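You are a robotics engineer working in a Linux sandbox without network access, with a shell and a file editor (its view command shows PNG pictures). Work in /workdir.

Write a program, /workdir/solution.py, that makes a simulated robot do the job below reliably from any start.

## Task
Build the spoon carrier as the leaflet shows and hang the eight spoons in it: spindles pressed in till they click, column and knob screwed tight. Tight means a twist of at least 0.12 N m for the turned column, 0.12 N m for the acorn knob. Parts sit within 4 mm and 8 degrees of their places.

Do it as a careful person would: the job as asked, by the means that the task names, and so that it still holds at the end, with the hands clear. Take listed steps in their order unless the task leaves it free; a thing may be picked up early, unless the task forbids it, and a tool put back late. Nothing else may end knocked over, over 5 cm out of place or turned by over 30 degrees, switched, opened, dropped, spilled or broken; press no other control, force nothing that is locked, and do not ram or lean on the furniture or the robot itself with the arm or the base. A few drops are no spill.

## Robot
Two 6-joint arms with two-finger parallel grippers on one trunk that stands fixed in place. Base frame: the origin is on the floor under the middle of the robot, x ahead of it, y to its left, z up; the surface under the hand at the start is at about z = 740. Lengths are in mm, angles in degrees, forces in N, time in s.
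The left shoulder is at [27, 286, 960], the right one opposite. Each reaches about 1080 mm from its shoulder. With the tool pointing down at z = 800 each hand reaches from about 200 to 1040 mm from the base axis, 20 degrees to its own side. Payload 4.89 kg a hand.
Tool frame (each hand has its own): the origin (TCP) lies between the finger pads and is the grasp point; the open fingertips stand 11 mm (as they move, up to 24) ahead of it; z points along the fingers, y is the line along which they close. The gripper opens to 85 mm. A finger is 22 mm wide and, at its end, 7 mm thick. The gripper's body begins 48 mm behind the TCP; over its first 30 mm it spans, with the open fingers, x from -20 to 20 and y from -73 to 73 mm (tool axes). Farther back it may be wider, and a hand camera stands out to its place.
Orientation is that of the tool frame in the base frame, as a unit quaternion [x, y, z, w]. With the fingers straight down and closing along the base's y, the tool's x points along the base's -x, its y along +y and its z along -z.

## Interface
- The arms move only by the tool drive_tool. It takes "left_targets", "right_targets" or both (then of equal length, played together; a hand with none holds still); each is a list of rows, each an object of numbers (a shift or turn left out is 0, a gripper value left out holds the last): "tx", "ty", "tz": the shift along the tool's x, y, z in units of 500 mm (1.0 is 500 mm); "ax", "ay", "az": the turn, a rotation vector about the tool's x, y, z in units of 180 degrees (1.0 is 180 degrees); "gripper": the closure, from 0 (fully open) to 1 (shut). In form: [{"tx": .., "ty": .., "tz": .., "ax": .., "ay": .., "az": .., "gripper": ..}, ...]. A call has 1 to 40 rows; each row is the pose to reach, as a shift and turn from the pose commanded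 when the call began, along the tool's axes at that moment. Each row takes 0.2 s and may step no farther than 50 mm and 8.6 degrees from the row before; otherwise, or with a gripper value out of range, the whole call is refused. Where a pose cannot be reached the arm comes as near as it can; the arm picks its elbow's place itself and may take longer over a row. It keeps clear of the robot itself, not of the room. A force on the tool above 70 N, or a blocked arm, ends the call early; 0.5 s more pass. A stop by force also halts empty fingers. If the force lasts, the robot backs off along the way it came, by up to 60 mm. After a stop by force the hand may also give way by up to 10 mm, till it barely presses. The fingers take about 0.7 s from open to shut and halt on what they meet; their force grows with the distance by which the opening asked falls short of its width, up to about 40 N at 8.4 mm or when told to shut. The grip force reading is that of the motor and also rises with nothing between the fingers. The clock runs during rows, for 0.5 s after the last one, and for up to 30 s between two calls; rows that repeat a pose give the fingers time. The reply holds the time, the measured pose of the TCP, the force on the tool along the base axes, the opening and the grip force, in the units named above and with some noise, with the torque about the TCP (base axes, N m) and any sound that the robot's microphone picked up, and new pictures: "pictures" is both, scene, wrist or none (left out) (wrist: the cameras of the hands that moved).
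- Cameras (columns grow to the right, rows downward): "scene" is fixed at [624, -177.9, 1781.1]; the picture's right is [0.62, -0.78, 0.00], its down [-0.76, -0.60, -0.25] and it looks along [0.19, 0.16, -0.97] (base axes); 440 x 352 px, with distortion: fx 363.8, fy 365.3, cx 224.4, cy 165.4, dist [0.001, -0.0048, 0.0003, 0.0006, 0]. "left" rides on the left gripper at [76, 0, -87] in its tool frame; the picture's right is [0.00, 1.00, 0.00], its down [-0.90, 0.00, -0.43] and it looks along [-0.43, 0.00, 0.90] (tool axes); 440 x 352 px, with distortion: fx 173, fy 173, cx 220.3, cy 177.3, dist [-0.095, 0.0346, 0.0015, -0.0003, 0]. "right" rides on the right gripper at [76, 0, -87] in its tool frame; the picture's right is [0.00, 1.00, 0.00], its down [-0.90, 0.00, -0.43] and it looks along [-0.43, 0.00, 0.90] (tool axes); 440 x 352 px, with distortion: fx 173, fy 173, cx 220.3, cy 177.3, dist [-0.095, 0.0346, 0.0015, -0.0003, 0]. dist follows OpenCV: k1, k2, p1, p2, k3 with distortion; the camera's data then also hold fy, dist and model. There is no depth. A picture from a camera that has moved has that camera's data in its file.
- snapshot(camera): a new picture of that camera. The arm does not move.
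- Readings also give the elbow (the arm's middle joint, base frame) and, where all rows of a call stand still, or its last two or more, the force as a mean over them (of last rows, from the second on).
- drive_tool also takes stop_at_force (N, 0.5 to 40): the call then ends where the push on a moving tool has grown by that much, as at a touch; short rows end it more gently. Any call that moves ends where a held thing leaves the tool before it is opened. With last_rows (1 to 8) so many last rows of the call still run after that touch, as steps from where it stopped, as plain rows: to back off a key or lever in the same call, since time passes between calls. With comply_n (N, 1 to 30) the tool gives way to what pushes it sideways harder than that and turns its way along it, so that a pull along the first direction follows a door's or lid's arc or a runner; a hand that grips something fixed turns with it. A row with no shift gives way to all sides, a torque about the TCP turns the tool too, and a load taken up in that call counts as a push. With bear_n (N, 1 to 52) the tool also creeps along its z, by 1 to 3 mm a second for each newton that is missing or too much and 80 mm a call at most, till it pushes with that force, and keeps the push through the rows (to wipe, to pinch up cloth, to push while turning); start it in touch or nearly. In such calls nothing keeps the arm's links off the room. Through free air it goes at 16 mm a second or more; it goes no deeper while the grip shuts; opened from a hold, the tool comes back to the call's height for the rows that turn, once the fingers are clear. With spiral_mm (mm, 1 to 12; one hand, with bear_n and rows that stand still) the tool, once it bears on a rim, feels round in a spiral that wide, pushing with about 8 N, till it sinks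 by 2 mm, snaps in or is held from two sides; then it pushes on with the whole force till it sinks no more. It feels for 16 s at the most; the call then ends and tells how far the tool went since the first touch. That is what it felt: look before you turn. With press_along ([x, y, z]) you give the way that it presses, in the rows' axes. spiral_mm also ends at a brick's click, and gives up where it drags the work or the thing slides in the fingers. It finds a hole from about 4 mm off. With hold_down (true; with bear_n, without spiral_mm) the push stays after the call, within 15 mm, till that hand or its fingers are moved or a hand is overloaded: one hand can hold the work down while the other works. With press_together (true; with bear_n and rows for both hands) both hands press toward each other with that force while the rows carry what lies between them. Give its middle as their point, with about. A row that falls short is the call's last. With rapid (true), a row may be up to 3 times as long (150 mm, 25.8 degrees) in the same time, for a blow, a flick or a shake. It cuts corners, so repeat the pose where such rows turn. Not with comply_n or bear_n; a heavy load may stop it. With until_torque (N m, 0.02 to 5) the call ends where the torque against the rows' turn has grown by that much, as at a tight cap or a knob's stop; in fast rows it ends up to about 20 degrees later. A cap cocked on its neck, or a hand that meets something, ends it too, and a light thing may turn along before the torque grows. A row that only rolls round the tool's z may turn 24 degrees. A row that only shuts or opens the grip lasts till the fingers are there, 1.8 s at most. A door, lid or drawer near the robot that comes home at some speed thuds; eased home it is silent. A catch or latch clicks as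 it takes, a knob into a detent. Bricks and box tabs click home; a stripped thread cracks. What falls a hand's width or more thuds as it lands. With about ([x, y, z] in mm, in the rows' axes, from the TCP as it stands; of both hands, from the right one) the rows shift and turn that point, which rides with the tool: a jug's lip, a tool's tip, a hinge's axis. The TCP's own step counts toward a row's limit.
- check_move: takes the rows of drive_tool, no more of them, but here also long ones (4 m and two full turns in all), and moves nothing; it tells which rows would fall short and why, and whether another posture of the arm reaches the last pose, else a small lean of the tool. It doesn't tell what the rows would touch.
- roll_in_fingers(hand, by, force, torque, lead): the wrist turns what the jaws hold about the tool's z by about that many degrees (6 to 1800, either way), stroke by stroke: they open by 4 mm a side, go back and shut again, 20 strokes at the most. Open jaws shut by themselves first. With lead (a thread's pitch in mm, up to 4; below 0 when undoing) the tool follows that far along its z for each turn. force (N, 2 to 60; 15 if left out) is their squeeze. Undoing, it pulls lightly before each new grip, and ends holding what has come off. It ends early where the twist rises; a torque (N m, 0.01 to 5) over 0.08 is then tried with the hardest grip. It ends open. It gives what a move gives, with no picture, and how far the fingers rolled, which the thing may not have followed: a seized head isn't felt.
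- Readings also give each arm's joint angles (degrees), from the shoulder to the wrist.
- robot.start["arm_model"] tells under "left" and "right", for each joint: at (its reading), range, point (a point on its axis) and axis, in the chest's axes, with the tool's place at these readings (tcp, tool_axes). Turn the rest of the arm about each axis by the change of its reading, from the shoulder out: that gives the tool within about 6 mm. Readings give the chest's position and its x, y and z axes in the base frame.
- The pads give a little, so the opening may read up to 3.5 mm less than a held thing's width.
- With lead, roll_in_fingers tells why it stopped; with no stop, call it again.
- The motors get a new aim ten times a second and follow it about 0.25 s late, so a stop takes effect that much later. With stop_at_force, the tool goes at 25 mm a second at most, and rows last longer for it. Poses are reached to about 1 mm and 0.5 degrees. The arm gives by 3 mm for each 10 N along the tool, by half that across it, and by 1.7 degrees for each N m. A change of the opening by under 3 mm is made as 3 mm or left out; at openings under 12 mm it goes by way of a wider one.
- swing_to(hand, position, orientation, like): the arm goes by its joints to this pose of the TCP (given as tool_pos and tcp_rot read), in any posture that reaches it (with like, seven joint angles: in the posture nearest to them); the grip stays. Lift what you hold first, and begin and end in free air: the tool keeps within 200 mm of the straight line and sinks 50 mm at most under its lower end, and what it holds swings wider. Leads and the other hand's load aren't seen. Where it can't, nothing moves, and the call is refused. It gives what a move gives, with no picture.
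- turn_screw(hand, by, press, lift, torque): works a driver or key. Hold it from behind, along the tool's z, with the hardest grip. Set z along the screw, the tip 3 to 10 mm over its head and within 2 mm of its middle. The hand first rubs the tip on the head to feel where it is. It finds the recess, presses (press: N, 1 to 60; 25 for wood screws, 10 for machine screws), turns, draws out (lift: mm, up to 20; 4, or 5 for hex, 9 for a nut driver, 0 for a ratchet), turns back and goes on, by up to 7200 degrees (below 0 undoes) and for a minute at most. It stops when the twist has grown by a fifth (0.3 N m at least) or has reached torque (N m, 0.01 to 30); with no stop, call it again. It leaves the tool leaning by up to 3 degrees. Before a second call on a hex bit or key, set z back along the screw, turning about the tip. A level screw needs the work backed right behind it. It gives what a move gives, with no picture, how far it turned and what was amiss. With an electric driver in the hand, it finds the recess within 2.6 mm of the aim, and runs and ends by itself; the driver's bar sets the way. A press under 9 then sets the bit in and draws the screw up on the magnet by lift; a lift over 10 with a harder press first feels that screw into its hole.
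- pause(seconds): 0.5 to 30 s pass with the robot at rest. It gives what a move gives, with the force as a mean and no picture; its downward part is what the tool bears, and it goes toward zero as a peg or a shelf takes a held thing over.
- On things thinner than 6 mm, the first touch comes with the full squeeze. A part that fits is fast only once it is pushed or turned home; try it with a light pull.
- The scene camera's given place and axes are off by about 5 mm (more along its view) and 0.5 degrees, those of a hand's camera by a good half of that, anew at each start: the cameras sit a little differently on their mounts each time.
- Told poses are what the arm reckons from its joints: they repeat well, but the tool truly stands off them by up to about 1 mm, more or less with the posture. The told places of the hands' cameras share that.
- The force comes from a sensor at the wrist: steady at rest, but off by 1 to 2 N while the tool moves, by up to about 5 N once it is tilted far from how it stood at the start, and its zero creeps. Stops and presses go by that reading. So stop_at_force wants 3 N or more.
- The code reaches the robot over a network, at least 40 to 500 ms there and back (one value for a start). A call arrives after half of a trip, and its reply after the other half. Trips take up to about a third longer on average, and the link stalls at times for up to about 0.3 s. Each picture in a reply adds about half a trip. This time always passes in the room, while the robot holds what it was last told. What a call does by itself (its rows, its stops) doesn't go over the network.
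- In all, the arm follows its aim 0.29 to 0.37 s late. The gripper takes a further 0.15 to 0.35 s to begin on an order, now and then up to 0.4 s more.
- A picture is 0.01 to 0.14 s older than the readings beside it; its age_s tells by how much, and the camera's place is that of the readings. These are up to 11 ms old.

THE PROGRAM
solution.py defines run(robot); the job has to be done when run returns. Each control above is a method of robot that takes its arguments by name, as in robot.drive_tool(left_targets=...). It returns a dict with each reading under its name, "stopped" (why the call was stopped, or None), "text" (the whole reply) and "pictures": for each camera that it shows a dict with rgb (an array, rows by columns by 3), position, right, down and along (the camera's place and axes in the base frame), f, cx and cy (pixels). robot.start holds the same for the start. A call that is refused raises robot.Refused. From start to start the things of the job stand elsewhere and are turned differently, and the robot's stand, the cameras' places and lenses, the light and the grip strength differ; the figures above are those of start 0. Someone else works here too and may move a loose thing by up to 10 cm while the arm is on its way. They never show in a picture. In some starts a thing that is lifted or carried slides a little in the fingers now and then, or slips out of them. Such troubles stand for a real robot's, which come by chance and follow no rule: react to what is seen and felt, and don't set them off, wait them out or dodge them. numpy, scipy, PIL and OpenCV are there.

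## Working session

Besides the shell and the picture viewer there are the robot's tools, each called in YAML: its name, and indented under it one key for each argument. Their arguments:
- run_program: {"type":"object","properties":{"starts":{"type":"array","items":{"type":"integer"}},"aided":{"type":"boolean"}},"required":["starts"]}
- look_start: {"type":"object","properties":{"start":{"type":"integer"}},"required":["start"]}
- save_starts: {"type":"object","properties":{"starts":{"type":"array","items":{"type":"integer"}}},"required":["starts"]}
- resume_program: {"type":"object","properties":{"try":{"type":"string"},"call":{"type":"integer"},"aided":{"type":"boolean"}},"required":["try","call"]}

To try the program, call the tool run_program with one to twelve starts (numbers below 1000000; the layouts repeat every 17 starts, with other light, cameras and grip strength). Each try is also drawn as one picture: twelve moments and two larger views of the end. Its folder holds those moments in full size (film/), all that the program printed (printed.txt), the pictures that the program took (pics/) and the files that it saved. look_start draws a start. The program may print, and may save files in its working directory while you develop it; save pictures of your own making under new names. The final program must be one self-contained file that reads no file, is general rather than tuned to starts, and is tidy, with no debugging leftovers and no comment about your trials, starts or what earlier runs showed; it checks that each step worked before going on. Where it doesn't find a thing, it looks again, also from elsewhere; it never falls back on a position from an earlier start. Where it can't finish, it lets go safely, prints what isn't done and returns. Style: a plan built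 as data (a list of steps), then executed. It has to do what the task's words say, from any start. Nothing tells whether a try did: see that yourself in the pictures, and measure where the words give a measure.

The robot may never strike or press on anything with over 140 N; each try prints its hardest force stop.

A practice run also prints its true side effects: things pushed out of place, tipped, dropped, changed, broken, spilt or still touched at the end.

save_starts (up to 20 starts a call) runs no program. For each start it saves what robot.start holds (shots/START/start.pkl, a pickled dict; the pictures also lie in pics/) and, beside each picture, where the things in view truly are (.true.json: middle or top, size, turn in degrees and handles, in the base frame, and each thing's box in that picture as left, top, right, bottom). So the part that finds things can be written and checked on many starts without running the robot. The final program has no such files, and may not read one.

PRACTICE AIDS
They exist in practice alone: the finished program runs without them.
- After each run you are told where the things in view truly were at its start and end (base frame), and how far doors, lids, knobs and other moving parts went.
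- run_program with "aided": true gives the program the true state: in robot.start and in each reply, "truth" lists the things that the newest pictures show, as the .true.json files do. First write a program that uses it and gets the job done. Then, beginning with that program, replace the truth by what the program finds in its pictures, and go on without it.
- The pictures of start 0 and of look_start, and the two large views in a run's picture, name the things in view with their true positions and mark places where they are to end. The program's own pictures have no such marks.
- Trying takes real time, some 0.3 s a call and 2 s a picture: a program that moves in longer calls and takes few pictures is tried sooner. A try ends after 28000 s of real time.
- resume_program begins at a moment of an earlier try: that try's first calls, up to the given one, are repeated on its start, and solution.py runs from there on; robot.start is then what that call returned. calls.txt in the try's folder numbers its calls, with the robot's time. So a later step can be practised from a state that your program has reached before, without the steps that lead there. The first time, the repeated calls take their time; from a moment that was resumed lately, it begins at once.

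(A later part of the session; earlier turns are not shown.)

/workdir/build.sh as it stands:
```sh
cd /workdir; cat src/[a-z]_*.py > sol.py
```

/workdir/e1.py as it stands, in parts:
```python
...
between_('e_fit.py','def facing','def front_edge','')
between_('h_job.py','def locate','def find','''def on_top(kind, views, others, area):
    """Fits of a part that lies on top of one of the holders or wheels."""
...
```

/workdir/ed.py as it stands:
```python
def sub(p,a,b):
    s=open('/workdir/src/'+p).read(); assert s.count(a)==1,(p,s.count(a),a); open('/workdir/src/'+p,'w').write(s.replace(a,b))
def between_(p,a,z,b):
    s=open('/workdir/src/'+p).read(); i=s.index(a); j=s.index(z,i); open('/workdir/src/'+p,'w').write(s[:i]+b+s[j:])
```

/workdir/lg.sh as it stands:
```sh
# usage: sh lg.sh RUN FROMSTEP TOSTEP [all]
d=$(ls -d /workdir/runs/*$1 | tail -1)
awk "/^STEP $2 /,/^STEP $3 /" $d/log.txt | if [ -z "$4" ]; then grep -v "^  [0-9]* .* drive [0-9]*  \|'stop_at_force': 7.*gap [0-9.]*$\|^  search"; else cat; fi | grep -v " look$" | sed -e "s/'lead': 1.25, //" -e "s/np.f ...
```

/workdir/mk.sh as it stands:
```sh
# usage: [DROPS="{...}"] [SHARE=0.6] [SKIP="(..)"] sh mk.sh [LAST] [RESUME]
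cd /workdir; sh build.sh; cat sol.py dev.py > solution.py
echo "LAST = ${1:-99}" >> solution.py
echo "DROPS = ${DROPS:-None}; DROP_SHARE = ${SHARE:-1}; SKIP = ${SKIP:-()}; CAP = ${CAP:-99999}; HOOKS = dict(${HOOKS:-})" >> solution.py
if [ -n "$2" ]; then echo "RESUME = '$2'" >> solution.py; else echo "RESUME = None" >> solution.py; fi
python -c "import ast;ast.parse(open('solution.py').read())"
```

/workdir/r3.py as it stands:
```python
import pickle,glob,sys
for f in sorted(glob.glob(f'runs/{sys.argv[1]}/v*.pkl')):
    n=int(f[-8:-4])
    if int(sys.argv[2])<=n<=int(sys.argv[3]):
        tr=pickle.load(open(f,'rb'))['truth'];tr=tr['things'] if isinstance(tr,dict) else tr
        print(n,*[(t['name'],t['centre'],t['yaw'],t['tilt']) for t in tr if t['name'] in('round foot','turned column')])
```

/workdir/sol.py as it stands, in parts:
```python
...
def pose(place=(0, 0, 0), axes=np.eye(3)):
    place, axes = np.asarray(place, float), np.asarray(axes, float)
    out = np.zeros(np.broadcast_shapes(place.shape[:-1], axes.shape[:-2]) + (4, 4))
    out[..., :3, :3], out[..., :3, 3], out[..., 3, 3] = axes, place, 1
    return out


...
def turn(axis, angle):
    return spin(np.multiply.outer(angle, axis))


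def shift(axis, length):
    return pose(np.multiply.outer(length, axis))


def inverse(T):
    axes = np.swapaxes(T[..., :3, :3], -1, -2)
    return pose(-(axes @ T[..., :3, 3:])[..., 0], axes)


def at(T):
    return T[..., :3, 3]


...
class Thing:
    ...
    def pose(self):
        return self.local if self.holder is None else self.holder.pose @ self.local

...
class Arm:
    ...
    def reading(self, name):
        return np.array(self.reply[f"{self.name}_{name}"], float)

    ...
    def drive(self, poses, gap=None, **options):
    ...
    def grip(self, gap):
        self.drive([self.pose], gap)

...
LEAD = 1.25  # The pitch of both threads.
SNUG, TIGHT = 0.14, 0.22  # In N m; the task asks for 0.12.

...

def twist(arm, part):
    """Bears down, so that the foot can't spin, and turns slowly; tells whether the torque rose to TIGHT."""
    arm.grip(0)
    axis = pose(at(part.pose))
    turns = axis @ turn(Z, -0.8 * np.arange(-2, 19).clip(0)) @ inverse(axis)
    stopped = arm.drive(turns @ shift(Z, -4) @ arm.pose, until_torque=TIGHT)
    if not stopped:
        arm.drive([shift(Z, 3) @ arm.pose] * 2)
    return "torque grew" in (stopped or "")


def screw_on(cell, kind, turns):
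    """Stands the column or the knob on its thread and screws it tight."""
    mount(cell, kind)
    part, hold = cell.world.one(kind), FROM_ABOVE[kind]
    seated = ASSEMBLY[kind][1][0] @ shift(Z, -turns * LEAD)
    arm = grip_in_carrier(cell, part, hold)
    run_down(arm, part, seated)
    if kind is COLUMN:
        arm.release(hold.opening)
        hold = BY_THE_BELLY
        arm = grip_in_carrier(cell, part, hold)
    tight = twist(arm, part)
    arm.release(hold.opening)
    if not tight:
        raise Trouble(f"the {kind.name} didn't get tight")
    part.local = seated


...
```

run_program:
  starts: [143,5061,5012,87,145,146]
  aided: true

```text
start 143: the program ran to its end; ended at 553 s after 185 calls; force stops 0; side effects: none; picture: runs/045_start143/film.png
truly, at the start (base frame, mm): round foot middle [848.0, 12.0, 766.0], turned -79.0 degrees; slotted wheel middle [722.0, 309.0, 751.0], turned 178.0 degrees; small wheel middle [698.0, -31.0, 751.0], turned -89.0 degrees; boxwood spoon middle [777.0, -203.0, 829.0], turned -75.0 degrees; boxwood spoon middle [791.0, -258.0, 829.0], turned -75.0 degrees; boxwood spoon middle [806.0, -312.0, 829.0], turned -75.0 degrees; boxwood spoon middle [820.0, -366.0, 829.0], turned -75.0 degrees; boxwood spoon middle [831.0, -189.0, 829.0], turned -75.0 degrees; boxwood spoon middle [846.0, -243.0, 829.0], turned -75.0 degrees; boxwood spoon middle [860.0, -297.0, 829.0], turned -75.0 degrees; boxwood spoon middle [874.0, -352.0, 829.0], turned -75.0 degrees; turned column middle [756.0, 137.0, 755.0], turned -3.0 degrees; acorn knob middle [884.0, -95.0, 753.0], turned 161.0 degrees; turned spindle middle [907.0, 296.0, 781.0], turned -97.0 degrees; turned spindle middle [902.0, 259.0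, 781.0], turned -97.0 degrees; turned spindle middle [897.0, 221.0, 781.0], turned -97.0 degrees
truly, at the end (base frame, mm): round foot middle [689.0, -15.0, 766.0], turned -80.0 degrees; slotted wheel middle [722.0, 309.0, 751.0], turned 178.0 degrees; small wheel middle [694.0, -325.0, 751.0], turned -90.0 degrees; boxwood spoon middle [777.0, -203.0, 829.0], turned -75.0 degrees; boxwood spoon middle [791.0, -258.0, 829.0], turned -75.0 degrees; boxwood spoon middle [806.0, -312.0, 829.0], turned -75.0 degrees; boxwood spoon middle [820.0, -366.0, 829.0], turned -75.0 degrees; boxwood spoon middle [831.0, -189.0, 829.0], turned -75.0 degrees; boxwood spoon middle [846.0, -243.0, 829.0], turned -75.0 degrees; boxwood spoon middle [860.0, -297.0, 829.0], turned -75.0 degrees; boxwood spoon middle [874.0, -352.0, 829.0], turned -75.0 degrees; turned column middle [689.0, -15.0, 865.0], turned 150.0 degrees; acorn knob middle [870.0, -25.0, 759.0], turned -166.0 degrees; turned spindle middle [907.0, 296.0, 781.0], turned -97.0 degrees; turned spindle middle [902.0, 259.0, 781.0], turned -97.0 degrees; turned spindle middle [897.0, 221.0, 781.0], turned -97.0 degrees
spindles z/tilt 781/0 781/0 781/0
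stopped before slide the slotted wheel onto the column

start 5061: the program ran to its end; ended at 519 s after 159 calls; force stops 0; side effects: none; picture: runs/045_start5061/film.png
truly, at the start (base frame, mm): round foot middle [886.0, 68.0, 766.0], turned -116.0 degrees; slotted wheel middle [701.0, 472.0, 751.0], turned 34.0 degrees; small wheel middle [697.0, 217.0, 751.0], turned 71.0 degrees; boxwood spoon middle [828.0, -126.0, 829.0], turned -107.0 degrees; boxwood spoon middle [812.0, -180.0, 829.0], turned -107.0 degrees; boxwood spoon middle [796.0, -233.0, 829.0], turned -107.0 degrees; boxwood spoon middle [780.0, -287.0, 829.0], turned -107.0 degrees; boxwood spoon middle [882.0, -142.0, 829.0], turned -107.0 degrees; boxwood spoon middle [865.0, -196.0, 829.0], turned -107.0 degrees; boxwood spoon middle [849.0, -249.0, 829.0], turned -107.0 degrees; boxwood spoon middle [833.0, -303.0, 829.0], turned -107.0 degrees; turned column middle [1059.0, 303.0, 755.0], turned 140.0 degrees; acorn knob middle [980.0, -101.0, 753.0], turned -42.0 degrees; turned spindle middle [884.0, 365.0, 781.0], turned -89.0 degrees; turned spindle middle [885.0, 327.0, 781.0], turned -89.0 degrees; turned spindle middle [885.0, 289.0, 781.0], turned -89.0 degrees
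truly, at the end (base frame, mm): round foot middle [691.0, 24.0, 766.0], turned -124.0 degrees; slotted wheel middle [701.0, 472.0, 751.0], turned 34.0 degrees; small wheel middle [697.0, 217.0, 751.0], turned 71.0 degrees; boxwood spoon middle [828.0, -126.0, 829.0], turned -107.0 degrees; boxwood spoon middle [812.0, -180.0, 829.0], turned -107.0 degrees; boxwood spoon middle [796.0, -233.0, 829.0], turned -107.0 degrees; boxwood spoon middle [780.0, -287.0, 829.0], turned -107.0 degrees; boxwood spoon middle [882.0, -142.0, 829.0], turned -107.0 degrees; boxwood spoon middle [865.0, -196.0, 829.0], turned -107.0 degrees; boxwood spoon middle [849.0, -249.0, 829.0], turned -107.0 degrees; boxwood spoon middle [833.0, -303.0, 829.0], turned -107.0 degrees; turned column middle [691.0, 24.0, 865.0], turned 33.0 degrees; acorn knob middle [870.0, 75.0, 759.0], turned 121.0 degrees; turned spindle middle [884.0, 365.0, 781.0], turned -89.0 degrees; turned spindle middle [885.0, 327.0, 781.0], turned -89.0 degrees; turned spindle middle [885.0, 289.0, 781.0], turned -89.0 degrees
spindles z/tilt 781/0 781/0 781/0
stopped before slide the slotted wheel onto the column

start 5012: the program ran to its end; ended at 399 s after 115 calls; force stops 0; side effects: none; picture: runs/045_start5012/film.png
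truly, at the start (base frame, mm): round foot middle [998.0, -7.0, 766.0], turned -94.0 degrees; slotted wheel middle [721.0, 444.0, 751.0], turned -132.0 degrees; small wheel middle [737.0, 215.0, 751.0], turned -1.0 degrees; boxwood spoon middle [687.0, -101.0, 829.0], turned -57.0 degrees; boxwood spoon middle [717.0, -149.0, 829.0], turned -57.0 degrees; boxwood spoon middle [747.0, -196.0, 829.0], turned -57.0 degrees; boxwood spoon middle [777.0, -243.0, 829.0], turned -57.0 degrees; boxwood spoon middle [734.0, -71.0, 829.0], turned -57.0 degrees; boxwood spoon middle [764.0, -118.0, 829.0], turned -57.0 degrees; boxwood spoon middle [794.0, -166.0, 829.0], turned -57.0 degrees; boxwood spoon middle [824.0, -213.0, 829.0], turned -57.0 degrees; turned column middle [859.0, 143.0, 755.0], turned -155.0 degrees; acorn knob middle [730.0, 101.0, 753.0], turned -153.0 degrees; turned spindle middle [879.0, 341.0, 781.0], turned -89.0 degrees; turned spindle middle [879.0, 303.0, 781.0], turned -89.0 degrees; turned spindle middle [880.0, 265.0, 781.0], turned -89.0 degrees
truly, at the end (base frame, mm): round foot middle [684.0, 94.0, 766.0], turned 143.0 degrees; slotted wheel middle [721.0, 444.0, 751.0], turned -132.0 degrees; small wheel middle [737.0, 215.0, 751.0], turned -1.0 degrees; boxwood spoon middle [687.0, -101.0, 829.0], turned -57.0 degrees; boxwood spoon middle [717.0, -149.0, 829.0], turned -57.0 degrees; boxwood spoon middle [747.0, -196.0, 829.0], turned -57.0 degrees; boxwood spoon middle [777.0, -243.0, 829.0], turned -57.0 degrees; boxwood spoon middle [734.0, -71.0, 829.0], turned -57.0 degrees; boxwood spoon middle [764.0, -118.0, 829.0], turned -57.0 degrees; turned column middle [684.0, 94.0, 865.0], turned -140.0 degrees; acorn knob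 middle [795.0, -400.0, 759.0], turned -81.0 degrees; turned spindle middle [879.0, 341.0, 781.0], turned -89.0 degrees; turned spindle middle [879.0, 303.0, 781.0], turned -89.0 degrees; turned spindle middle [880.0, 265.0, 781.0], turned -89.0 degrees; turned spindle middle [880.0, 227.0, 781.0], turned -89.0 degrees; turned spindle middle [920.0, 342.0, 781.0], turned -89.0 degrees
spindles z/tilt 781/0 781/0 781/0 781/0
stopped before slide the slotted wheel onto the column

start 87: the program ran to its end; ended at 329 s after 103 calls; force stops 0; side effects: none; picture: runs/045_start87/film.png
truly, at the start (base frame, mm): round foot middle [712.0, -194.0, 766.0], turned -174.0 degrees; slotted wheel middle [718.0, 458.0, 751.0], turned -168.0 degrees; small wheel middle [860.0, 64.0, 751.0], turned -31.0 degrees; boxwood spoon middle [843.0, -113.0, 829.0], turned -71.0 degrees; boxwood spoon middle [861.0, -166.0, 829.0], turned -71.0 degrees; boxwood spoon middle [879.0, -219.0, 829.0], turned -71.0 degrees; boxwood spoon middle [897.0, -272.0, 829.0], turned -71.0 degrees; boxwood spoon middle [896.0, -95.0, 829.0], turned -71.0 degrees; boxwood spoon middle [914.0, -148.0, 829.0], turned -71.0 degrees; boxwood spoon middle [932.0, -201.0, 829.0], turned -71.0 degrees; boxwood spoon middle [950.0, -254.0, 829.0], turned -71.0 degrees; turned column middle [643.0, 275.0, 755.0], turned 71.0 degrees; acorn knob middle [737.0, 163.0, 753.0], turned 75.0 degrees; turned spindle middle [862.0, 377.0, 781.0], turned -93.0 degrees; turned spindle middle [860.0, 339.0, 781.0], turned -93.0 degrees; turned spindle middle [858.0, 301.0, 781.0], turned -93.0 degrees
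truly, at the end (base frame, mm): round foot middle [693.0, 24.0, 766.0], turned -159.0 degrees; slotted wheel middle [718.0, 458.0, 751.0], turned -168.0 degrees; small wheel middle [860.0, 64.0, 751.0], turned -31.0 degrees; boxwood spoon middle [879.0, -219.0, 829.0], turned -71.0 degrees; boxwood spoon middle [932.0, -201.0, 829.0], turned -71.0 degrees; turned column middle [693.0, 24.0, 865.0], turned 163.0 degrees; acorn knob middle [769.0, -175.0, 759.0], turned 149.0 degrees; turned spindle middle [862.0, 377.0, 781.0], turned -93.0 degrees; turned spindle middle [860.0, 339.0, 781.0], turned -93.0 degrees; turned spindle middle [858.0, 301.0, 781.0], turned -93.0 degrees; turned spindle middle [857.0, 263.0, 781.0], turned -93.0 degrees; turned spindle middle [904.0, 375.0, 781.0], turned -93.0 degrees; turned spindle middle [902.0, 337.0, 781.0], turned -93.0 degrees; turned spindle middle [900.0, 299.0, 781.0], turned -93.0 degrees; turned spindle middle [899.0, 261.0, 781.0], turned -93.0 degrees
spindles z/tilt 781/0 781/0 781/0
stopped before slide the slotted wheel onto the column

start 145: the program ran to its end; ended at 503 s after 167 calls; force stops 0; side effects: none; picture: runs/045_start145/film.png
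truly, at the start (base frame, mm): round foot middle [965.0, 71.0, 766.0], turned 75.0 degrees; slotted wheel middle [744.0, 456.0, 751.0], turned 20.0 degrees; small wheel middle [715.0, 216.0, 751.0], turned -52.0 degrees; boxwood spoon middle [777.0, -81.0, 829.0], turned -93.0 degrees; boxwood spoon middle [774.0, -137.0, 829.0], turned -93.0 degrees; boxwood spoon middle [771.0, -193.0, 829.0], turned -93.0 degrees; boxwood spoon middle [768.0, -248.0, 829.0], turned -93.0 degrees; boxwood spoon middle [833.0, -84.0, 829.0], turned -93.0 degrees; boxwood spoon middle [830.0, -140.0, 829.0], turned -93.0 degrees; boxwood spoon middle [827.0, -196.0, 829.0], turned -93.0 degrees; boxwood spoon middle [824.0, -252.0, 829.0], turned -93.0 degrees; turned column middle [769.0, 145.0, 755.0], turned 67.0 degrees; acorn knob middle [922.0, -169.0, 753.0], turned 87.0 degrees; turned spindle middle [898.0, 319.0, 781.0], turned -84.0 degrees; turned spindle middle [902.0, 281.0, 781.0], turned -84.0 degrees; turned spindle middle [906.0, 243.0, 781.0], turned -84.0 degrees
truly, at the end (base frame, mm): round foot middle [684.0, 87.0, 766.0], turned 75.0 degrees; slotted wheel middle [744.0, 456.0, 751.0], turned 20.0 degrees; small wheel middle [715.0, 216.0, 751.0], turned -52.0 degrees; boxwood spoon middle [777.0, -81.0, 829.0], turned -93.0 degrees; boxwood spoon middle [774.0, -137.0, 829.0], turned -93.0 degrees; boxwood spoon middle [771.0, -193.0, 829.0], turned -93.0 degrees; boxwood spoon middle [768.0, -248.0, 829.0], turned -93.0 degrees; boxwood spoon middle [833.0, -84.0, 829.0], turned -93.0 degrees; boxwood spoon middle [830.0, -140.0, 829.0], turned -93.0 degrees; boxwood spoon middle [827.0, -196.0, 829.0], turned -93.0 degrees; boxwood spoon middle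 [824.0, -252.0, 829.0], turned -93.0 degrees; turned column middle [684.0, 87.0, 865.0], turned -95.0 degrees; acorn knob middle [820.0, 250.0, 759.0], turned 120.0 degrees; turned spindle middle [898.0, 319.0, 781.0], turned -84.0 degrees; turned spindle middle [902.0, 281.0, 781.0], turned -84.0 degrees; turned spindle middle [906.0, 243.0, 781.0], turned -84.0 degrees
spindles z/tilt 781/0 781/0 781/0
stopped before slide the slotted wheel onto the column

start 146: the program ran to its end; ended at 456 s after 165 calls; force stops 0; side effects: none; picture: runs/045_start146/film.png
truly, at the start (base frame, mm): round foot middle [984.0, 77.0, 766.0], turned 92.0 degrees; slotted wheel middle [706.0, 317.0, 751.0], turned -34.0 degrees; small wheel middle [772.0, 79.0, 751.0], turned 94.0 degrees; boxwood spoon middle [860.0, -134.0, 829.0], turned -113.0 degrees; boxwood spoon middle [838.0, -186.0, 829.0], turned -113.0 degrees; boxwood spoon middle [816.0, -237.0, 829.0], turned -113.0 degrees; boxwood spoon middle [794.0, -289.0, 829.0], turned -113.0 degrees; boxwood spoon middle [912.0, -156.0, 829.0], turned -113.0 degrees; boxwood spoon middle [890.0, -208.0, 829.0], turned -113.0 degrees; boxwood spoon middle [868.0, -259.0, 829.0], turned -113.0 degrees; boxwood spoon middle [846.0, -311.0, 829.0], turned -113.0 degrees; turned column middle [1016.0, 288.0, 770.0], turned -70.0 degrees; acorn knob middle [709.0, -126.0, 753.0], turned -157.0 degrees; turned spindle middle [878.0, 334.0, 781.0], turned -91.0 degrees; turned spindle middle [878.0, 296.0, 781.0], turned -91.0 degrees; turned spindle middle [877.0, 258.0, 781.0], turned -91.0 degrees
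truly, at the end (base frame, mm): round foot middle [700.0, 7.0, 766.0], turned 70.0 degrees; slotted wheel middle [706.0, 317.0, 751.0], turned -34.0 degrees; small wheel middle [896.0, -426.0, 751.0], turned 91.0 degrees; boxwood spoon middle [860.0, -134.0, 829.0], turned -113.0 degrees; boxwood spoon middle [838.0, -186.0, 829.0], turned -113.0 degrees; boxwood spoon middle [816.0, -237.0, 829.0], turned -113.0 degrees; boxwood spoon middle [794.0, -289.0, 829.0], turned -113.0 degrees; boxwood spoon middle [912.0, -156.0, 829.0], turned -113.0 degrees; boxwood spoon middle [890.0, -208.0, 829.0], turned -113.0 degrees; boxwood spoon middle [868.0, -259.0, 829.0], turned -113.0 degrees; boxwood spoon middle [846.0, -311.0, 829.0], turned -113.0 degrees; turned column middle [700.0, 7.0, 865.0], turned 158.0 degrees; acorn knob middle [653.0, 195.0, 759.0], turned 40.0 degrees; turned spindle middle [878.0, 334.0, 781.0], turned -91.0 degrees; turned spindle middle [878.0, 296.0, 781.0], turned -91.0 degrees; turned spindle middle [877.0, 258.0, 781.0], turned -91.0 degrees
spindles z/tilt 781/0 781/0 781/0
stopped before slide the slotted wheel onto the column
```

```bash
cd /workdir; for r in 143 5061 5012 87 145 146; do echo == $r; sh lg.sh 045_start$r 3 4 | sed -n '/roll_/,$p' | grep "roll_\|until\|CONFIRM\|TROUBLE\|TWIST\|FIND\|HEARD" | sed -e "s/, 'torque': 0.14, 'force': 25//" -e 's/STOP the twist at the wrist rose to the torque asked for/ROSE/'| cut -c1-150; done
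```

```text
== 143
 101 268s l roll_ {'by': 720.0} [691.6 -16.2 928.6] lean0 F [0. 0.4 0.3] Tz0.02 gap 21.6 rolled 720.0
 102 321s l roll_ {'by': 720.0} [691.5 -16.1 925.3] lean1 F [-0.2 0.5 0.5] Tz0.01 gap 21.6 rolled 720.0
 103 334s l roll_ {'by': 180.0} [691.4 -16.2 925.2] lean1 F [-0.4 0.1 1. ] Tz0.01 gap 21.6 ROSE rolled 0.0
CONFIRM foot [0.45] moved [-1.2 0.2 0. ] 0.0deg err [-1.3 0.2 0. ] tilt 0/0
 114 361s l drive 21 {'until_torque': 0.22} [697.6 -9. 813.1] lean62 F [-2. 1.5 6.4] Tz0.23 gap 26.0
TWIST False
TROUBLE the column didn't get tight < screw_on
CONFIRM foot [0.48] moved [0.6 0.7 0. ] 0.0deg err [0.3 0.9 0. ] tilt 0/0
 124 394s l roll_ {'by': 180.0} [690.9 -15.8 924.9] lean0 F [-0.1 0.4 0.7] Tz0.02 gap 21.6 ROSE rolled 1.0
CONFIRM foot [0.5] moved [-1. -0.7 0. ] 0.0deg err [-0.6 0.3 0. ] tilt 0/0
 135 421s l drive 21 {'until_torque': 0.22} [696.6 -9.4 812.8] lean62 F [-2.2 1.1 5.7] Tz0.27 gap 25.6
TWIST False
TROUBLE the column didn't get tight < screw_on
CONFIRM foot [0.48] moved [0.4 0.1 0. ] 0.0deg err [0.8 0.3 0. ] tilt 0/0
 145 454s l roll_ {'by': 180.0} [690.5 -15.8 925.3] lean0 F [-0.3 0.1 0.7] Tz0.00 gap 21.6 ROSE rolled 16.0
CONFIRM foot [0.5] moved [-0.9 0.6 0. ] 0.0deg err [-0.1 1. 0. ] tilt 0/0
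 156 482s l drive 21 {'until_torque': 0.22} [695.7 -9.1 812.4] lean62 F [-2.5 0.6 5.8] Tz0.17 gap 25.6
TWIST False
TROUBLE the column didn't get tight < screw_on
CONFIRM foot [0.47] moved [-0. -0.2 0. ] 0.0deg err [-0.2 -0.2 0. ] tilt 0/0
 166 513s l roll_ {'by': 180.0} [690.1 -15.8 924.5] lean0 F [-0.8 -0.4 0.7] Tz0.01 gap 21.6 ROSE rolled 16.0
CONFIRM foot [0.48] moved [-0.7 -0.1 0. ] 0.0deg err [-0.9 -0.3 0. ] tilt 0/0
 177 536s l drive 21 {'until_torque': 0.22} [694.4 -7.8 813.4] lean63 F [-0.6 0.7 -2.3] Tz-0.08 gap 26.0 STOP 8 : the torque grew by the amount asked
TWIST True
FIND foot 0.47 moved [0.5 0.7 0. ] 0.0deg err [0.6 0.4 0. ] tilt 0/0
== 5061
 138 411s l roll_ {'by': 720.0} [691.3 23.7 927.6] lean1 F [-0.2 -0.5 -0.4] Tz0.04 gap 21.1 rolled 720.0
 139 472s l roll_ {'by': 720.0} [691.3 24.2 924.4] lean1 F [-0.2 -0.5 0.5] Tz0.02 gap 21.1 ROSE rolled 694.0
CONFIRM foot [0.5] moved [-2.9 -0.5 0. ] 0.0deg err [-2.4 -0.1 0. ] tilt 0/0
 150 500s l drive 21 {'until_torque': 0.22} [697. 28.8 813.9] lean62 F [ 2.8 -1.4 0.7] Tz-0.30 gap 25.9 STOP 19 : the torque grew by the amount asked
TWIST True
FIND foot 0.53 moved [0.9 0.6 0. ] 0.0deg err [-0.5 0.5 0. ] tilt 0/0
== 5012
 93 290s l roll_ {'by': 720.0} [684.8 94.4 928.2] lean1 F [ 0.1 -0.7 -0.4] Tz0.01 gap 21.6 rolled 720.0
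 94 343s l roll_ {'by': 720.0} [684.9 94.4 925.7] lean1 F [ 0.7 -0.4 -1.2] Tz-0.01 gap 21.3 rolled 720.0
 95 356s l roll_ {'by': 180.0} [684.9 94.3 925.6] lean1 F [ 0.5 -0.5 -0.5] Tz-0.02 gap 21.3 ROSE rolled 1.0
CONFIRM foot [0.41] moved [-2.3 -1. 0. ] 0.0deg err [-0.7 1.1 0. ] tilt 0/0
 106 380s l drive 21 {'until_torque': 0.22} [689.5 101.2 813.9] lean62 F [2.6 0.7 0.5] Tz-0.10 gap 25.7 STOP 10 : the torque grew by the amount asked
TWIST True
FIND foot 0.45 moved [0.2 0.3 0. ] 0.0deg err [-0.5 1.4 0. ] tilt 0/0
== 87
 82 228s l roll_ {'by': 720.0} [694. 23. 927.3] lean0 F [ 0.5 0.4 -0.2] Tz0.01 gap 21.6 rolled 720.0
 83 287s l roll_ {'by': 720.0} [693.7 23.5 924.8] lean1 F [ 0.2 0.3 -0.1] Tz0.02 gap 21.2 ROSE rolled 691.0
CONFIRM foot [0.5] moved [-0.6 0.1 0. ] 0.0deg err [-0.5 0.9 0. ] tilt 0/0
 94 311s l drive 21 {'until_torque': 0.22} [699.9 30.5 813.7] lean62 F [ 0.2 0. -0.3] Tz-0.14 gap 26.0 STOP 6 : the torque grew by the amount asked
TWIST True
FIND foot 0.52 moved [0.7 0.6 0. ] 0.0deg err [1.2 0.5 0. ] tilt 0/0
== 145
 145 399s r roll_ {'by': 720.0} [683.8 87.2 927.6] lean1 F [-0.2 0.3 0.3] Tz-0.01 gap 21.3 rolled 720.0
 146 458s r roll_ {'by': 720.0} [684. 87.4 925.8] lean1 F [-0.3 0.5 0.1] Tz-0.01 gap 21.3 ROSE rolled 700.0
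CONFIRM foot [0.44] moved [-0.1 0.2 0. ] 0.0deg err [-0.1 -1.4 0. ] tilt 0/0
 157 479s r drive 21 {'until_torque': 0.22} [679.3 94.7 813.8] lean62 F [-0.2 2.3 -1.9] Tz-0.29 gap 25.7 STOP 11 : the torque grew by the amount asked
TWIST True
FIND foot 0.44 moved [-0.7 1.2 0. ] 0.0deg err [-0.8 0.8 0. ] tilt 0/0
== 146
 145 359s l roll_ {'by': 720.0} [699.8 8.1 927.8] lean1 F [-0.7 -0.1 -0.2] Tz-0.01 gap 21.5 rolled 720.0
 146 418s l roll_ {'by': 720.0} [700.1 7. 925.4] lean1 F [-0.2 -0.6 0. ] Tz-0.01 gap 21.2 ROSE rolled 700.0
CONFIRM foot [0.46] moved [-0.1 -1.2 0. ] 0.0deg err [-0.5 0.6 0. ] tilt 0/0
 157 440s l drive 21 {'until_torque': 0.22} [704.6 14.6 812.7] lean62 F [-2. 1.4 1.4] Tz0.38 gap 26.0 STOP 12 : the torque grew by the amount asked
TWIST True
FIND foot 0.48 moved [0.6 1. 0. ] 0.0deg err [0.1 1.6 0. ] tilt 0/0
```

```bash
cd /workdir; python r3.py 045_start143 96 185 | sed -e "s/'//g"; sh lg.sh 045_start143 3 4 all | grep -B3 -A3 "until" | cut -c1-120; for r in 5061 5012 87 145 146; do  sh lg.sh 045_start$r 3 4 all | grep -B2 "until" | cut -c1-120; done
```

```text
97 (round foot, [692.0, -16.0, 766.0], -80.0, 0) (turned column, [692.0, -16.0, 870.0], 150.0, 0)
109 (round foot, [692.0, -16.0, 766.0], -80.0, 0) (turned column, [692.0, -16.0, 865.0], 162.0, 0)
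120 (round foot, [691.0, -16.0, 766.0], -80.0, 0) (turned column, [691.0, -16.0, 865.0], 153.0, 0)
130 (round foot, [691.0, -16.0, 766.0], -80.0, 0) (turned column, [691.0, -16.0, 865.0], 153.0, 0)
141 (round foot, [690.0, -16.0, 766.0], -80.0, 0) (turned column, [690.0, -16.0, 865.0], 151.0, 0)
151 (round foot, [690.0, -16.0, 766.0], -80.0, 0) (turned column, [690.0, -16.0, 865.0], 151.0, 0)
162 (round foot, [690.0, -15.0, 766.0], -80.0, 0) (turned column, [690.0, -15.0, 865.0], 150.0, 0)
172 (round foot, [690.0, -15.0, 766.0], -80.0, 0) (turned column, [690.0, -15.0, 865.0], 150.0, 0)
182 (round foot, [689.0, -15.0, 766.0], -80.0, 0) (turned column, [689.0, -15.0, 865.0], 150.0, 0)
184 (round foot, [689.0, -15.0, 766.0], -80.0, 0) (turned column, [689.0, -15.0, 865.0], 150.0, 0)
 111 350s l drive 11 {sf7} [695.3 -7.4 814. ] lean62 F [ 0.9 1.2 -2.8] Tz-0.04 gap 46.4
 112 352s l drive 1 [695.6 -7.4 814.2] lean62 F [ 1.7 0.2 -2.6] Tz0.04 gap 26.0
 113 353s l drive 1 [695.6 -7.4 814.2] lean62 F [ 2.1 0. -2.5] Tz-0.02 gap 26.0
 114 361s l drive 21 {'until_torque': 0.22} [697.6 -9. 813.1] lean62 F [-2. 1.5 6.4] Tz0.23 gap 26.0
 115 362s l drive 2 [697.6 -9. 813.1] lean62 F [-1. 1. 0.5] Tz0.20 gap 26.0
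TWIST False
 116 364s l drive 1 [697.6 -9.1 813.1] lean62 F [ 0. 0.7 -2.7] Tz0.05 gap 46.4
--
 132 410s l drive 11 {sf7} [694.4 -7.8 813.9] lean62 F [ 0.2 0.5 -2.6] Tz0.00 gap 46.4
 133 412s l drive 1 [694.9 -7.8 814.1] lean62 F [ 2.1 -0.4 -2.3] Tz0.02 gap 26.0
 134 413s l drive 1 [694.9 -7.8 814.1] lean62 F [ 2.3 -0.3 -1.7] Tz0.03 gap 26.0
 135 421s l drive 21 {'until_torque': 0.22} [696.6 -9.4 812.8] lean62 F [-2.2 1.1 5.7] Tz0.27 gap 25.6
 136 422s l drive 2 [696.6 -9.4 812.8] lean62 F [-0.8 0.6 -2.6] Tz0.22 gap 25.6
TWIST False
 137 423s l drive 1 [696.5 -9.4 812.8] lean62 F [-0.3 0.5 -2.6] Tz0.03 gap 46.4
--
 153 471s l drive 11 {sf7} [694. -7. 813.9] lean62 F [ 0. 0.5 -2.6] Tz0.01 gap 46.4
 154 473s l drive 1 [694.4 -7. 814.1] lean62 F [ 1.7 -0.2 -2. ] Tz0.02 gap 26.0
 155 474s l drive 1 [694.4 -7. 814.1] lean62 F [ 1.7 -0.2 -1.8] Tz0.02 gap 26.0
 156 482s l drive 21 {'until_torque': 0.22} [695.7 -9.1 812.4] lean62 F [-2.5 0.6 5.8] Tz0.17 gap 25.6
 157 483s l drive 2 [695.7 -9.1 812.5] lean62 F [-1. 0.4 -2.5] Tz0.17 gap 25.6
TWIST False
 158 484s l drive 1 [695.8 -9.1 812.5] lean62 F [-0.2 0.4 -2.9] Tz0.01 gap 46.4
--
 174 530s l drive 11 {sf7} [693.7 -7.7 814. ] lean62 F [ 0.1 0.1 -2.2] Tz-0.02 gap 46.4
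 175 532s l drive 1 [694. -7.6 814.1] lean62 F [ 0.9 0.1 -2.3] Tz0.01 gap 26.4
 176 533s l drive 1 [694. -7.6 814.1] lean62 F [ 1. 0.1 -2.1] Tz0.01 gap 26.4
 177 536s l drive 21 {'until_torque': 0.22} [694.4 -7.8 813.4] lean63 F [-0.6 0.7 -2.3] Tz-0.08 gap 26.0 STOP 8 : the to
TWIST True
 178 537s l drive 1 [694.1 -7.8 813.1] lean62 F [ 0. 0.5 -2.9] Tz0.01 gap 46.4
 179 539s l drive 4 [715.8 25.3 834.1] lean62 F [-0.3 -0.4 -3. ] Tz-0.02 gap 46.4
 148 492s l drive 1 [696. 30.2 814. ] lean62 F [ 3.9 -1.8 1.6] Tz-0.14 gap 25.9
 149 493s l drive 1 [696. 30.2 814. ] lean62 F [ 4. -1.6 1.6] Tz-0.14 gap 25.9
 150 500s l drive 21 {'until_torque': 0.22} [697. 28.8 813.9] lean62 F [ 2.8 -1.4 0.7] Tz-0.30 gap 25.9 STOP 19 : the to
 104 375s l drive 1 [689. 101.6 813.9] lean62 F [ 5.8 -0.1 1.2] Tz-0.19 gap 25.7
 105 376s l drive 1 [689. 101.6 813.9] lean62 F [ 6.1 -0.1 1.4] Tz-0.19 gap 25.7
 106 380s l drive 21 {'until_torque': 0.22} [689.5 101.2 813.9] lean62 F [2.6 0.7 0.5] Tz-0.10 gap 25.7 STOP 10 : the to
 92 308s l drive 1 [699.7 30.7 813.7] lean62 F [ 0.1 0.4 -0.5] Tz-0.02 gap 26.0
 93 309s l drive 1 [699.7 30.7 813.7] lean62 F [ 0.1 0.2 -0.5] Tz-0.03 gap 26.0
 94 311s l drive 21 {'until_torque': 0.22} [699.9 30.5 813.7] lean62 F [ 0.2 0. -0.3] Tz-0.14 gap 26.0 STOP 6 : the torq
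 155 475s r drive 1 [678.7 94. 813.6] lean62 F [ 0. 2. -3.] Tz-0.01 gap 25.7
 156 476s r drive 1 [678.7 94. 813.6] lean62 F [ 0.5 2.1 -3.2] Tz-0.05 gap 25.7
 157 479s r drive 21 {'until_torque': 0.22} [679.3 94.7 813.8] lean62 F [-0.2 2.3 -1.9] Tz-0.29 gap 25.7 STOP 11 : the t
 155 435s l drive 1 [703.8 15.1 813.2] lean62 F [-0.9 1.7 0.8] Tz0.29 gap 25.5
 156 436s l drive 1 [703.8 15.1 813.2] lean62 F [-0.9 1.9 0.5] Tz0.31 gap 25.5
 157 440s l drive 21 {'until_torque': 0.22} [704.6 14.6 812.7] lean62 F [-2. 1.4 1.4] Tz0.38 gap 26.0 STOP 12 : the torq
```

```bash
cd /workdir; export OMP_NUM_THREADS=1; cat > tmp/e.py <<'EOF'
from ed import *
between_('h_job.py','def twist(arm, part):','def screw_on','''def twist(arm, part):
    """Bears down, so that the foot can't spin, and turns slowly; tells whether the torque rose far enough."""
    arm.grip(0)
    axis, before = pose(at(part.pose)), arm.reading("ft_torque")[2]
    turns = axis @ turn(Z, -0.8 * np.arange(-2, 19).clip(0)) @ inverse(axis)
    stopped = arm.drive(turns @ shift(Z, -4) @ arm.pose, until_torque=FIRM)
    if stopped:
        return "torque grew" in stopped
    torque = arm.reading("ft_torque")[2] - before
    arm.drive([shift(Z, 3) @ arm.pose] * 2)
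    return torque > TIGHT


''')
sub('h_job.py','SNUG, TIGHT = 0.14, 0.22  # In N m; the task asks for 0.12.','SNUG, TIGHT, FIRM = 0.14, 0.17, 0.21  # In N m; the task asks for 0.12.')
EOF
PYTHONPATH=. python tmp/e.py; sh mk.sh; awk 'length>120' sol.py; python sigcheck.py | grep -v " top$"; python fake.py 5| cut -c1-200
```

```text
5 OK [692.  16.] 2068s 67pics cpu42 sma>:l0/0/0 foo>:l5/0/0 kno>:l8/0/0 col:l5/3/0 slo:l0/0/0 spi:l0/0/0 spi:l0/0/0 spi:l0/0/0 spi:l0/0/0 spi:l0/0/0 spi:l0/0/0 spi:l0/0/0 spi:l3/1/2 sma:l0/0/0 kno:l0/
```

```bash
cd /workdir; cp solution.py tmp/dev_solution.py; cat > solution.py <<'EOF'
def run(robot):
    print(robot.start["clock"], robot.start["left_tool_pos"], robot.start["right_tool_pos"])
EOF
```

```text
(no output)
```

resume_program:
  try: "042_start132"
  call: 76
  aided: true

```text
start 132: the program ran to its end; ended at 193 s after 0 calls; force stops 0; side effects: none; picture: runs/046_start132/film.png
truly, at the start (base frame, mm): round foot middle [776.0, 86.0, 766.0], turned 96.0 degrees; slotted wheel middle [703.0, 564.0, 751.0], turned 155.0 degrees; small wheel middle [751.0, 260.0, 751.0], turned 154.0 degrees; boxwood spoon middle [800.0, -111.0, 829.0], turned -72.0 degrees; boxwood spoon middle [818.0, -164.0, 829.0], turned -72.0 degrees; boxwood spoon middle [835.0, -217.0, 829.0], turned -72.0 degrees; boxwood spoon middle [853.0, -271.0, 829.0], turned -72.0 degrees; boxwood spoon middle [853.0, -93.0, 829.0], turned -72.0 degrees; boxwood spoon middle [871.0, -147.0, 829.0], turned -72.0 degrees; boxwood spoon middle [888.0, -200.0, 829.0], turned -72.0 degrees; boxwood spoon middle [906.0, -253.0, 829.0], turned -72.0 degrees; turned column middle [909.0, 482.0, 761.0], turned 30.0 degrees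; acorn knob middle [925.0, 23.0, 753.0], turned -54.0 degrees; turned spindle middle [884.0, 358.0, 781.0], turned -96.0 degrees; turned spindle middle [880.0, 320.0, 781.0], turned -96.0 degrees; turned spindle middle [876.0, 282.0, 781.0], turned -96.0 degrees
truly, at the end (base frame, mm): round foot middle [692.0, 56.0, 766.0], turned 96.0 degrees; slotted wheel middle [703.0, 564.0, 751.0], turned 155.0 degrees; small wheel middle [751.0, 260.0, 751.0], turned 154.0 degrees; boxwood spoon middle [800.0, -111.0, 829.0], turned -72.0 degrees; boxwood spoon middle [818.0, -164.0, 829.0], turned -72.0 degrees; boxwood spoon middle [835.0, -217.0, 829.0], turned -72.0 degrees; boxwood spoon middle [853.0, -271.0, 829.0], turned -72.0 degrees; boxwood spoon middle [853.0, -93.0, 829.0], turned -72.0 degrees; boxwood spoon middle [871.0, -147.0, 829.0], turned -72.0 degrees; boxwood spoon middle [888.0, -200.0, 829.0], turned -72.0 degrees; boxwood spoon middle [906.0, -253.0, 829.0], turned -72.0 degrees; turned column middle [909.0, 482.0, 761.0], turned 30.0 degrees; acorn knob middle [794.0, 425.0, 759.0], turned 63.0 degrees; turned spindle middle [884.0, 358.0, 781.0], turned -96.0 degrees; turned spindle middle [880.0, 320.0, 781.0], turned -96.0 degrees; turned spindle middle [876.0, 282.0, 781.0], turned -96.0 degrees
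193.3 [855.7, 543.9, 852.2] [431.1, -519.5, 1061.3]
```

resume_program:
  try: "042_start132"
  call: 59
  aided: true

```text
start 132: the program ran to its end; ended at 157 s after 0 calls; force stops 0; side effects: none; picture: runs/047_start132/film.png
truly, at the start (base frame, mm): round foot middle [776.0, 86.0, 766.0], turned 96.0 degrees; slotted wheel middle [703.0, 564.0, 751.0], turned 155.0 degrees; small wheel middle [751.0, 260.0, 751.0], turned 154.0 degrees; boxwood spoon middle [800.0, -111.0, 829.0], turned -72.0 degrees; boxwood spoon middle [818.0, -164.0, 829.0], turned -72.0 degrees; boxwood spoon middle [835.0, -217.0, 829.0], turned -72.0 degrees; boxwood spoon middle [853.0, -271.0, 829.0], turned -72.0 degrees; boxwood spoon middle [853.0, -93.0, 829.0], turned -72.0 degrees; boxwood spoon middle [871.0, -147.0, 829.0], turned -72.0 degrees; boxwood spoon middle [888.0, -200.0, 829.0], turned -72.0 degrees; boxwood spoon middle [906.0, -253.0, 829.0], turned -72.0 degrees; turned column middle [909.0, 482.0, 761.0], turned 30.0 degrees; acorn knob middle [925.0, 23.0, 753.0], turned -54.0 degrees; turned spindle middle [884.0, 358.0, 781.0], turned -96.0 degrees; turned spindle middle [880.0, 320.0, 781.0], turned -96.0 degrees; turned spindle middle [876.0, 282.0, 781.0], turned -96.0 degrees
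truly, at the end (base frame, mm): round foot middle [692.0, 56.0, 766.0], turned 96.0 degrees; slotted wheel middle [703.0, 564.0, 751.0], turned 155.0 degrees; small wheel middle [751.0, 260.0, 751.0], turned 154.0 degrees; boxwood spoon middle [800.0, -111.0, 829.0], turned -72.0 degrees; boxwood spoon middle [818.0, -164.0, 829.0], turned -72.0 degrees; boxwood spoon middle [835.0, -217.0, 829.0], turned -72.0 degrees; boxwood spoon middle [853.0, -271.0, 829.0], turned -72.0 degrees; boxwood spoon middle [853.0, -93.0, 829.0], turned -72.0 degrees; boxwood spoon middle [871.0, -147.0, 829.0], turned -72.0 degrees; boxwood spoon middle [888.0, -200.0, 829.0], turned -72.0 degrees; boxwood spoon middle [906.0, -253.0, 829.0], turned -72.0 degrees; turned column middle [909.0, 482.0, 761.0], turned 30.0 degrees; acorn knob middle [846.0, 148.0, 754.0], turned -45.0 degrees; turned spindle middle [876.0, 282.0, 781.0], turned -96.0 degrees; turned spindle middle [873.0, 245.0, 781.0], turned -96.0 degrees; turned spindle middle [918.0, 278.0, 781.0], turned -96.0 degrees
157.3 [888.3, 145.6, 830.7] [431.1, -519.4, 1061.3]
```

resume_program:
  try: "042_start132"
  call: 78
  aided: true

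```text
start 132: the program ran to its end; ended at 203 s after 0 calls; force stops 0; side effects: none; picture: runs/048_start132/film.png
truly, at the start (base frame, mm): round foot middle [776.0, 86.0, 766.0], turned 96.0 degrees; slotted wheel middle [703.0, 564.0, 751.0], turned 155.0 degrees; small wheel middle [751.0, 260.0, 751.0], turned 154.0 degrees; boxwood spoon middle [800.0, -111.0, 829.0], turned -72.0 degrees; boxwood spoon middle [818.0, -164.0, 829.0], turned -72.0 degrees; boxwood spoon middle [835.0, -217.0, 829.0], turned -72.0 degrees; boxwood spoon middle [853.0, -271.0, 829.0], turned -72.0 degrees; boxwood spoon middle [853.0, -93.0, 829.0], turned -72.0 degrees; boxwood spoon middle [871.0, -147.0, 829.0], turned -72.0 degrees; boxwood spoon middle [888.0, -200.0, 829.0], turned -72.0 degrees; boxwood spoon middle [906.0, -253.0, 829.0], turned -72.0 degrees; turned column middle [909.0, 482.0, 761.0], turned 30.0 degrees; acorn knob middle [925.0, 23.0, 753.0], turned -54.0 degrees; turned spindle middle [884.0, 358.0, 781.0], turned -96.0 degrees; turned spindle middle [880.0, 320.0, 781.0], turned -96.0 degrees; turned spindle middle [876.0, 282.0, 781.0], turned -96.0 degrees
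truly, at the end (base frame, mm): round foot middle [757.0, 7.0, 766.0], turned 99.0 degrees; slotted wheel middle [703.0, 564.0, 751.0], turned 155.0 degrees; small wheel middle [751.0, 260.0, 751.0], turned 154.0 degrees; boxwood spoon middle [800.0, -111.0, 829.0], turned -72.0 degrees; boxwood spoon middle [818.0, -164.0, 829.0], turned -72.0 degrees; boxwood spoon middle [835.0, -217.0, 829.0], turned -72.0 degrees; boxwood spoon middle [853.0, -271.0, 829.0], turned -72.0 degrees; boxwood spoon middle [853.0, -93.0, 829.0], turned -72.0 degrees; boxwood spoon middle [871.0, -147.0, 829.0], turned -72.0 degrees; boxwood spoon middle [888.0, -200.0, 829.0], turned -72.0 degrees; boxwood spoon middle [906.0, -253.0, 829.0], turned -72.0 degrees; turned column middle [909.0, 482.0, 761.0], turned 30.0 degrees; acorn knob middle [794.0, 425.0, 759.0], turned 63.0 degrees; turned spindle middle [884.0, 358.0, 781.0], turned -96.0 degrees; turned spindle middle [880.0, 320.0, 781.0], turned -96.0 degrees; turned spindle middle [876.0, 282.0, 781.0], turned -96.0 degrees
202.9 [688.3, 123.0, 844.8] [431.0, -519.6, 1061.3]
```

```bash
cd /workdir; export OMP_NUM_THREADS=1; sh mk.sh; tail -3 solution.py; (nohup python rl.py 141 200 > tmp/rl1.txt 2>&1 &)
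```

```text
LAST = 99
DROPS = None; DROP_SHARE = 1; SKIP = (); CAP = 99999; HOOKS = dict()
RESUME = None
```

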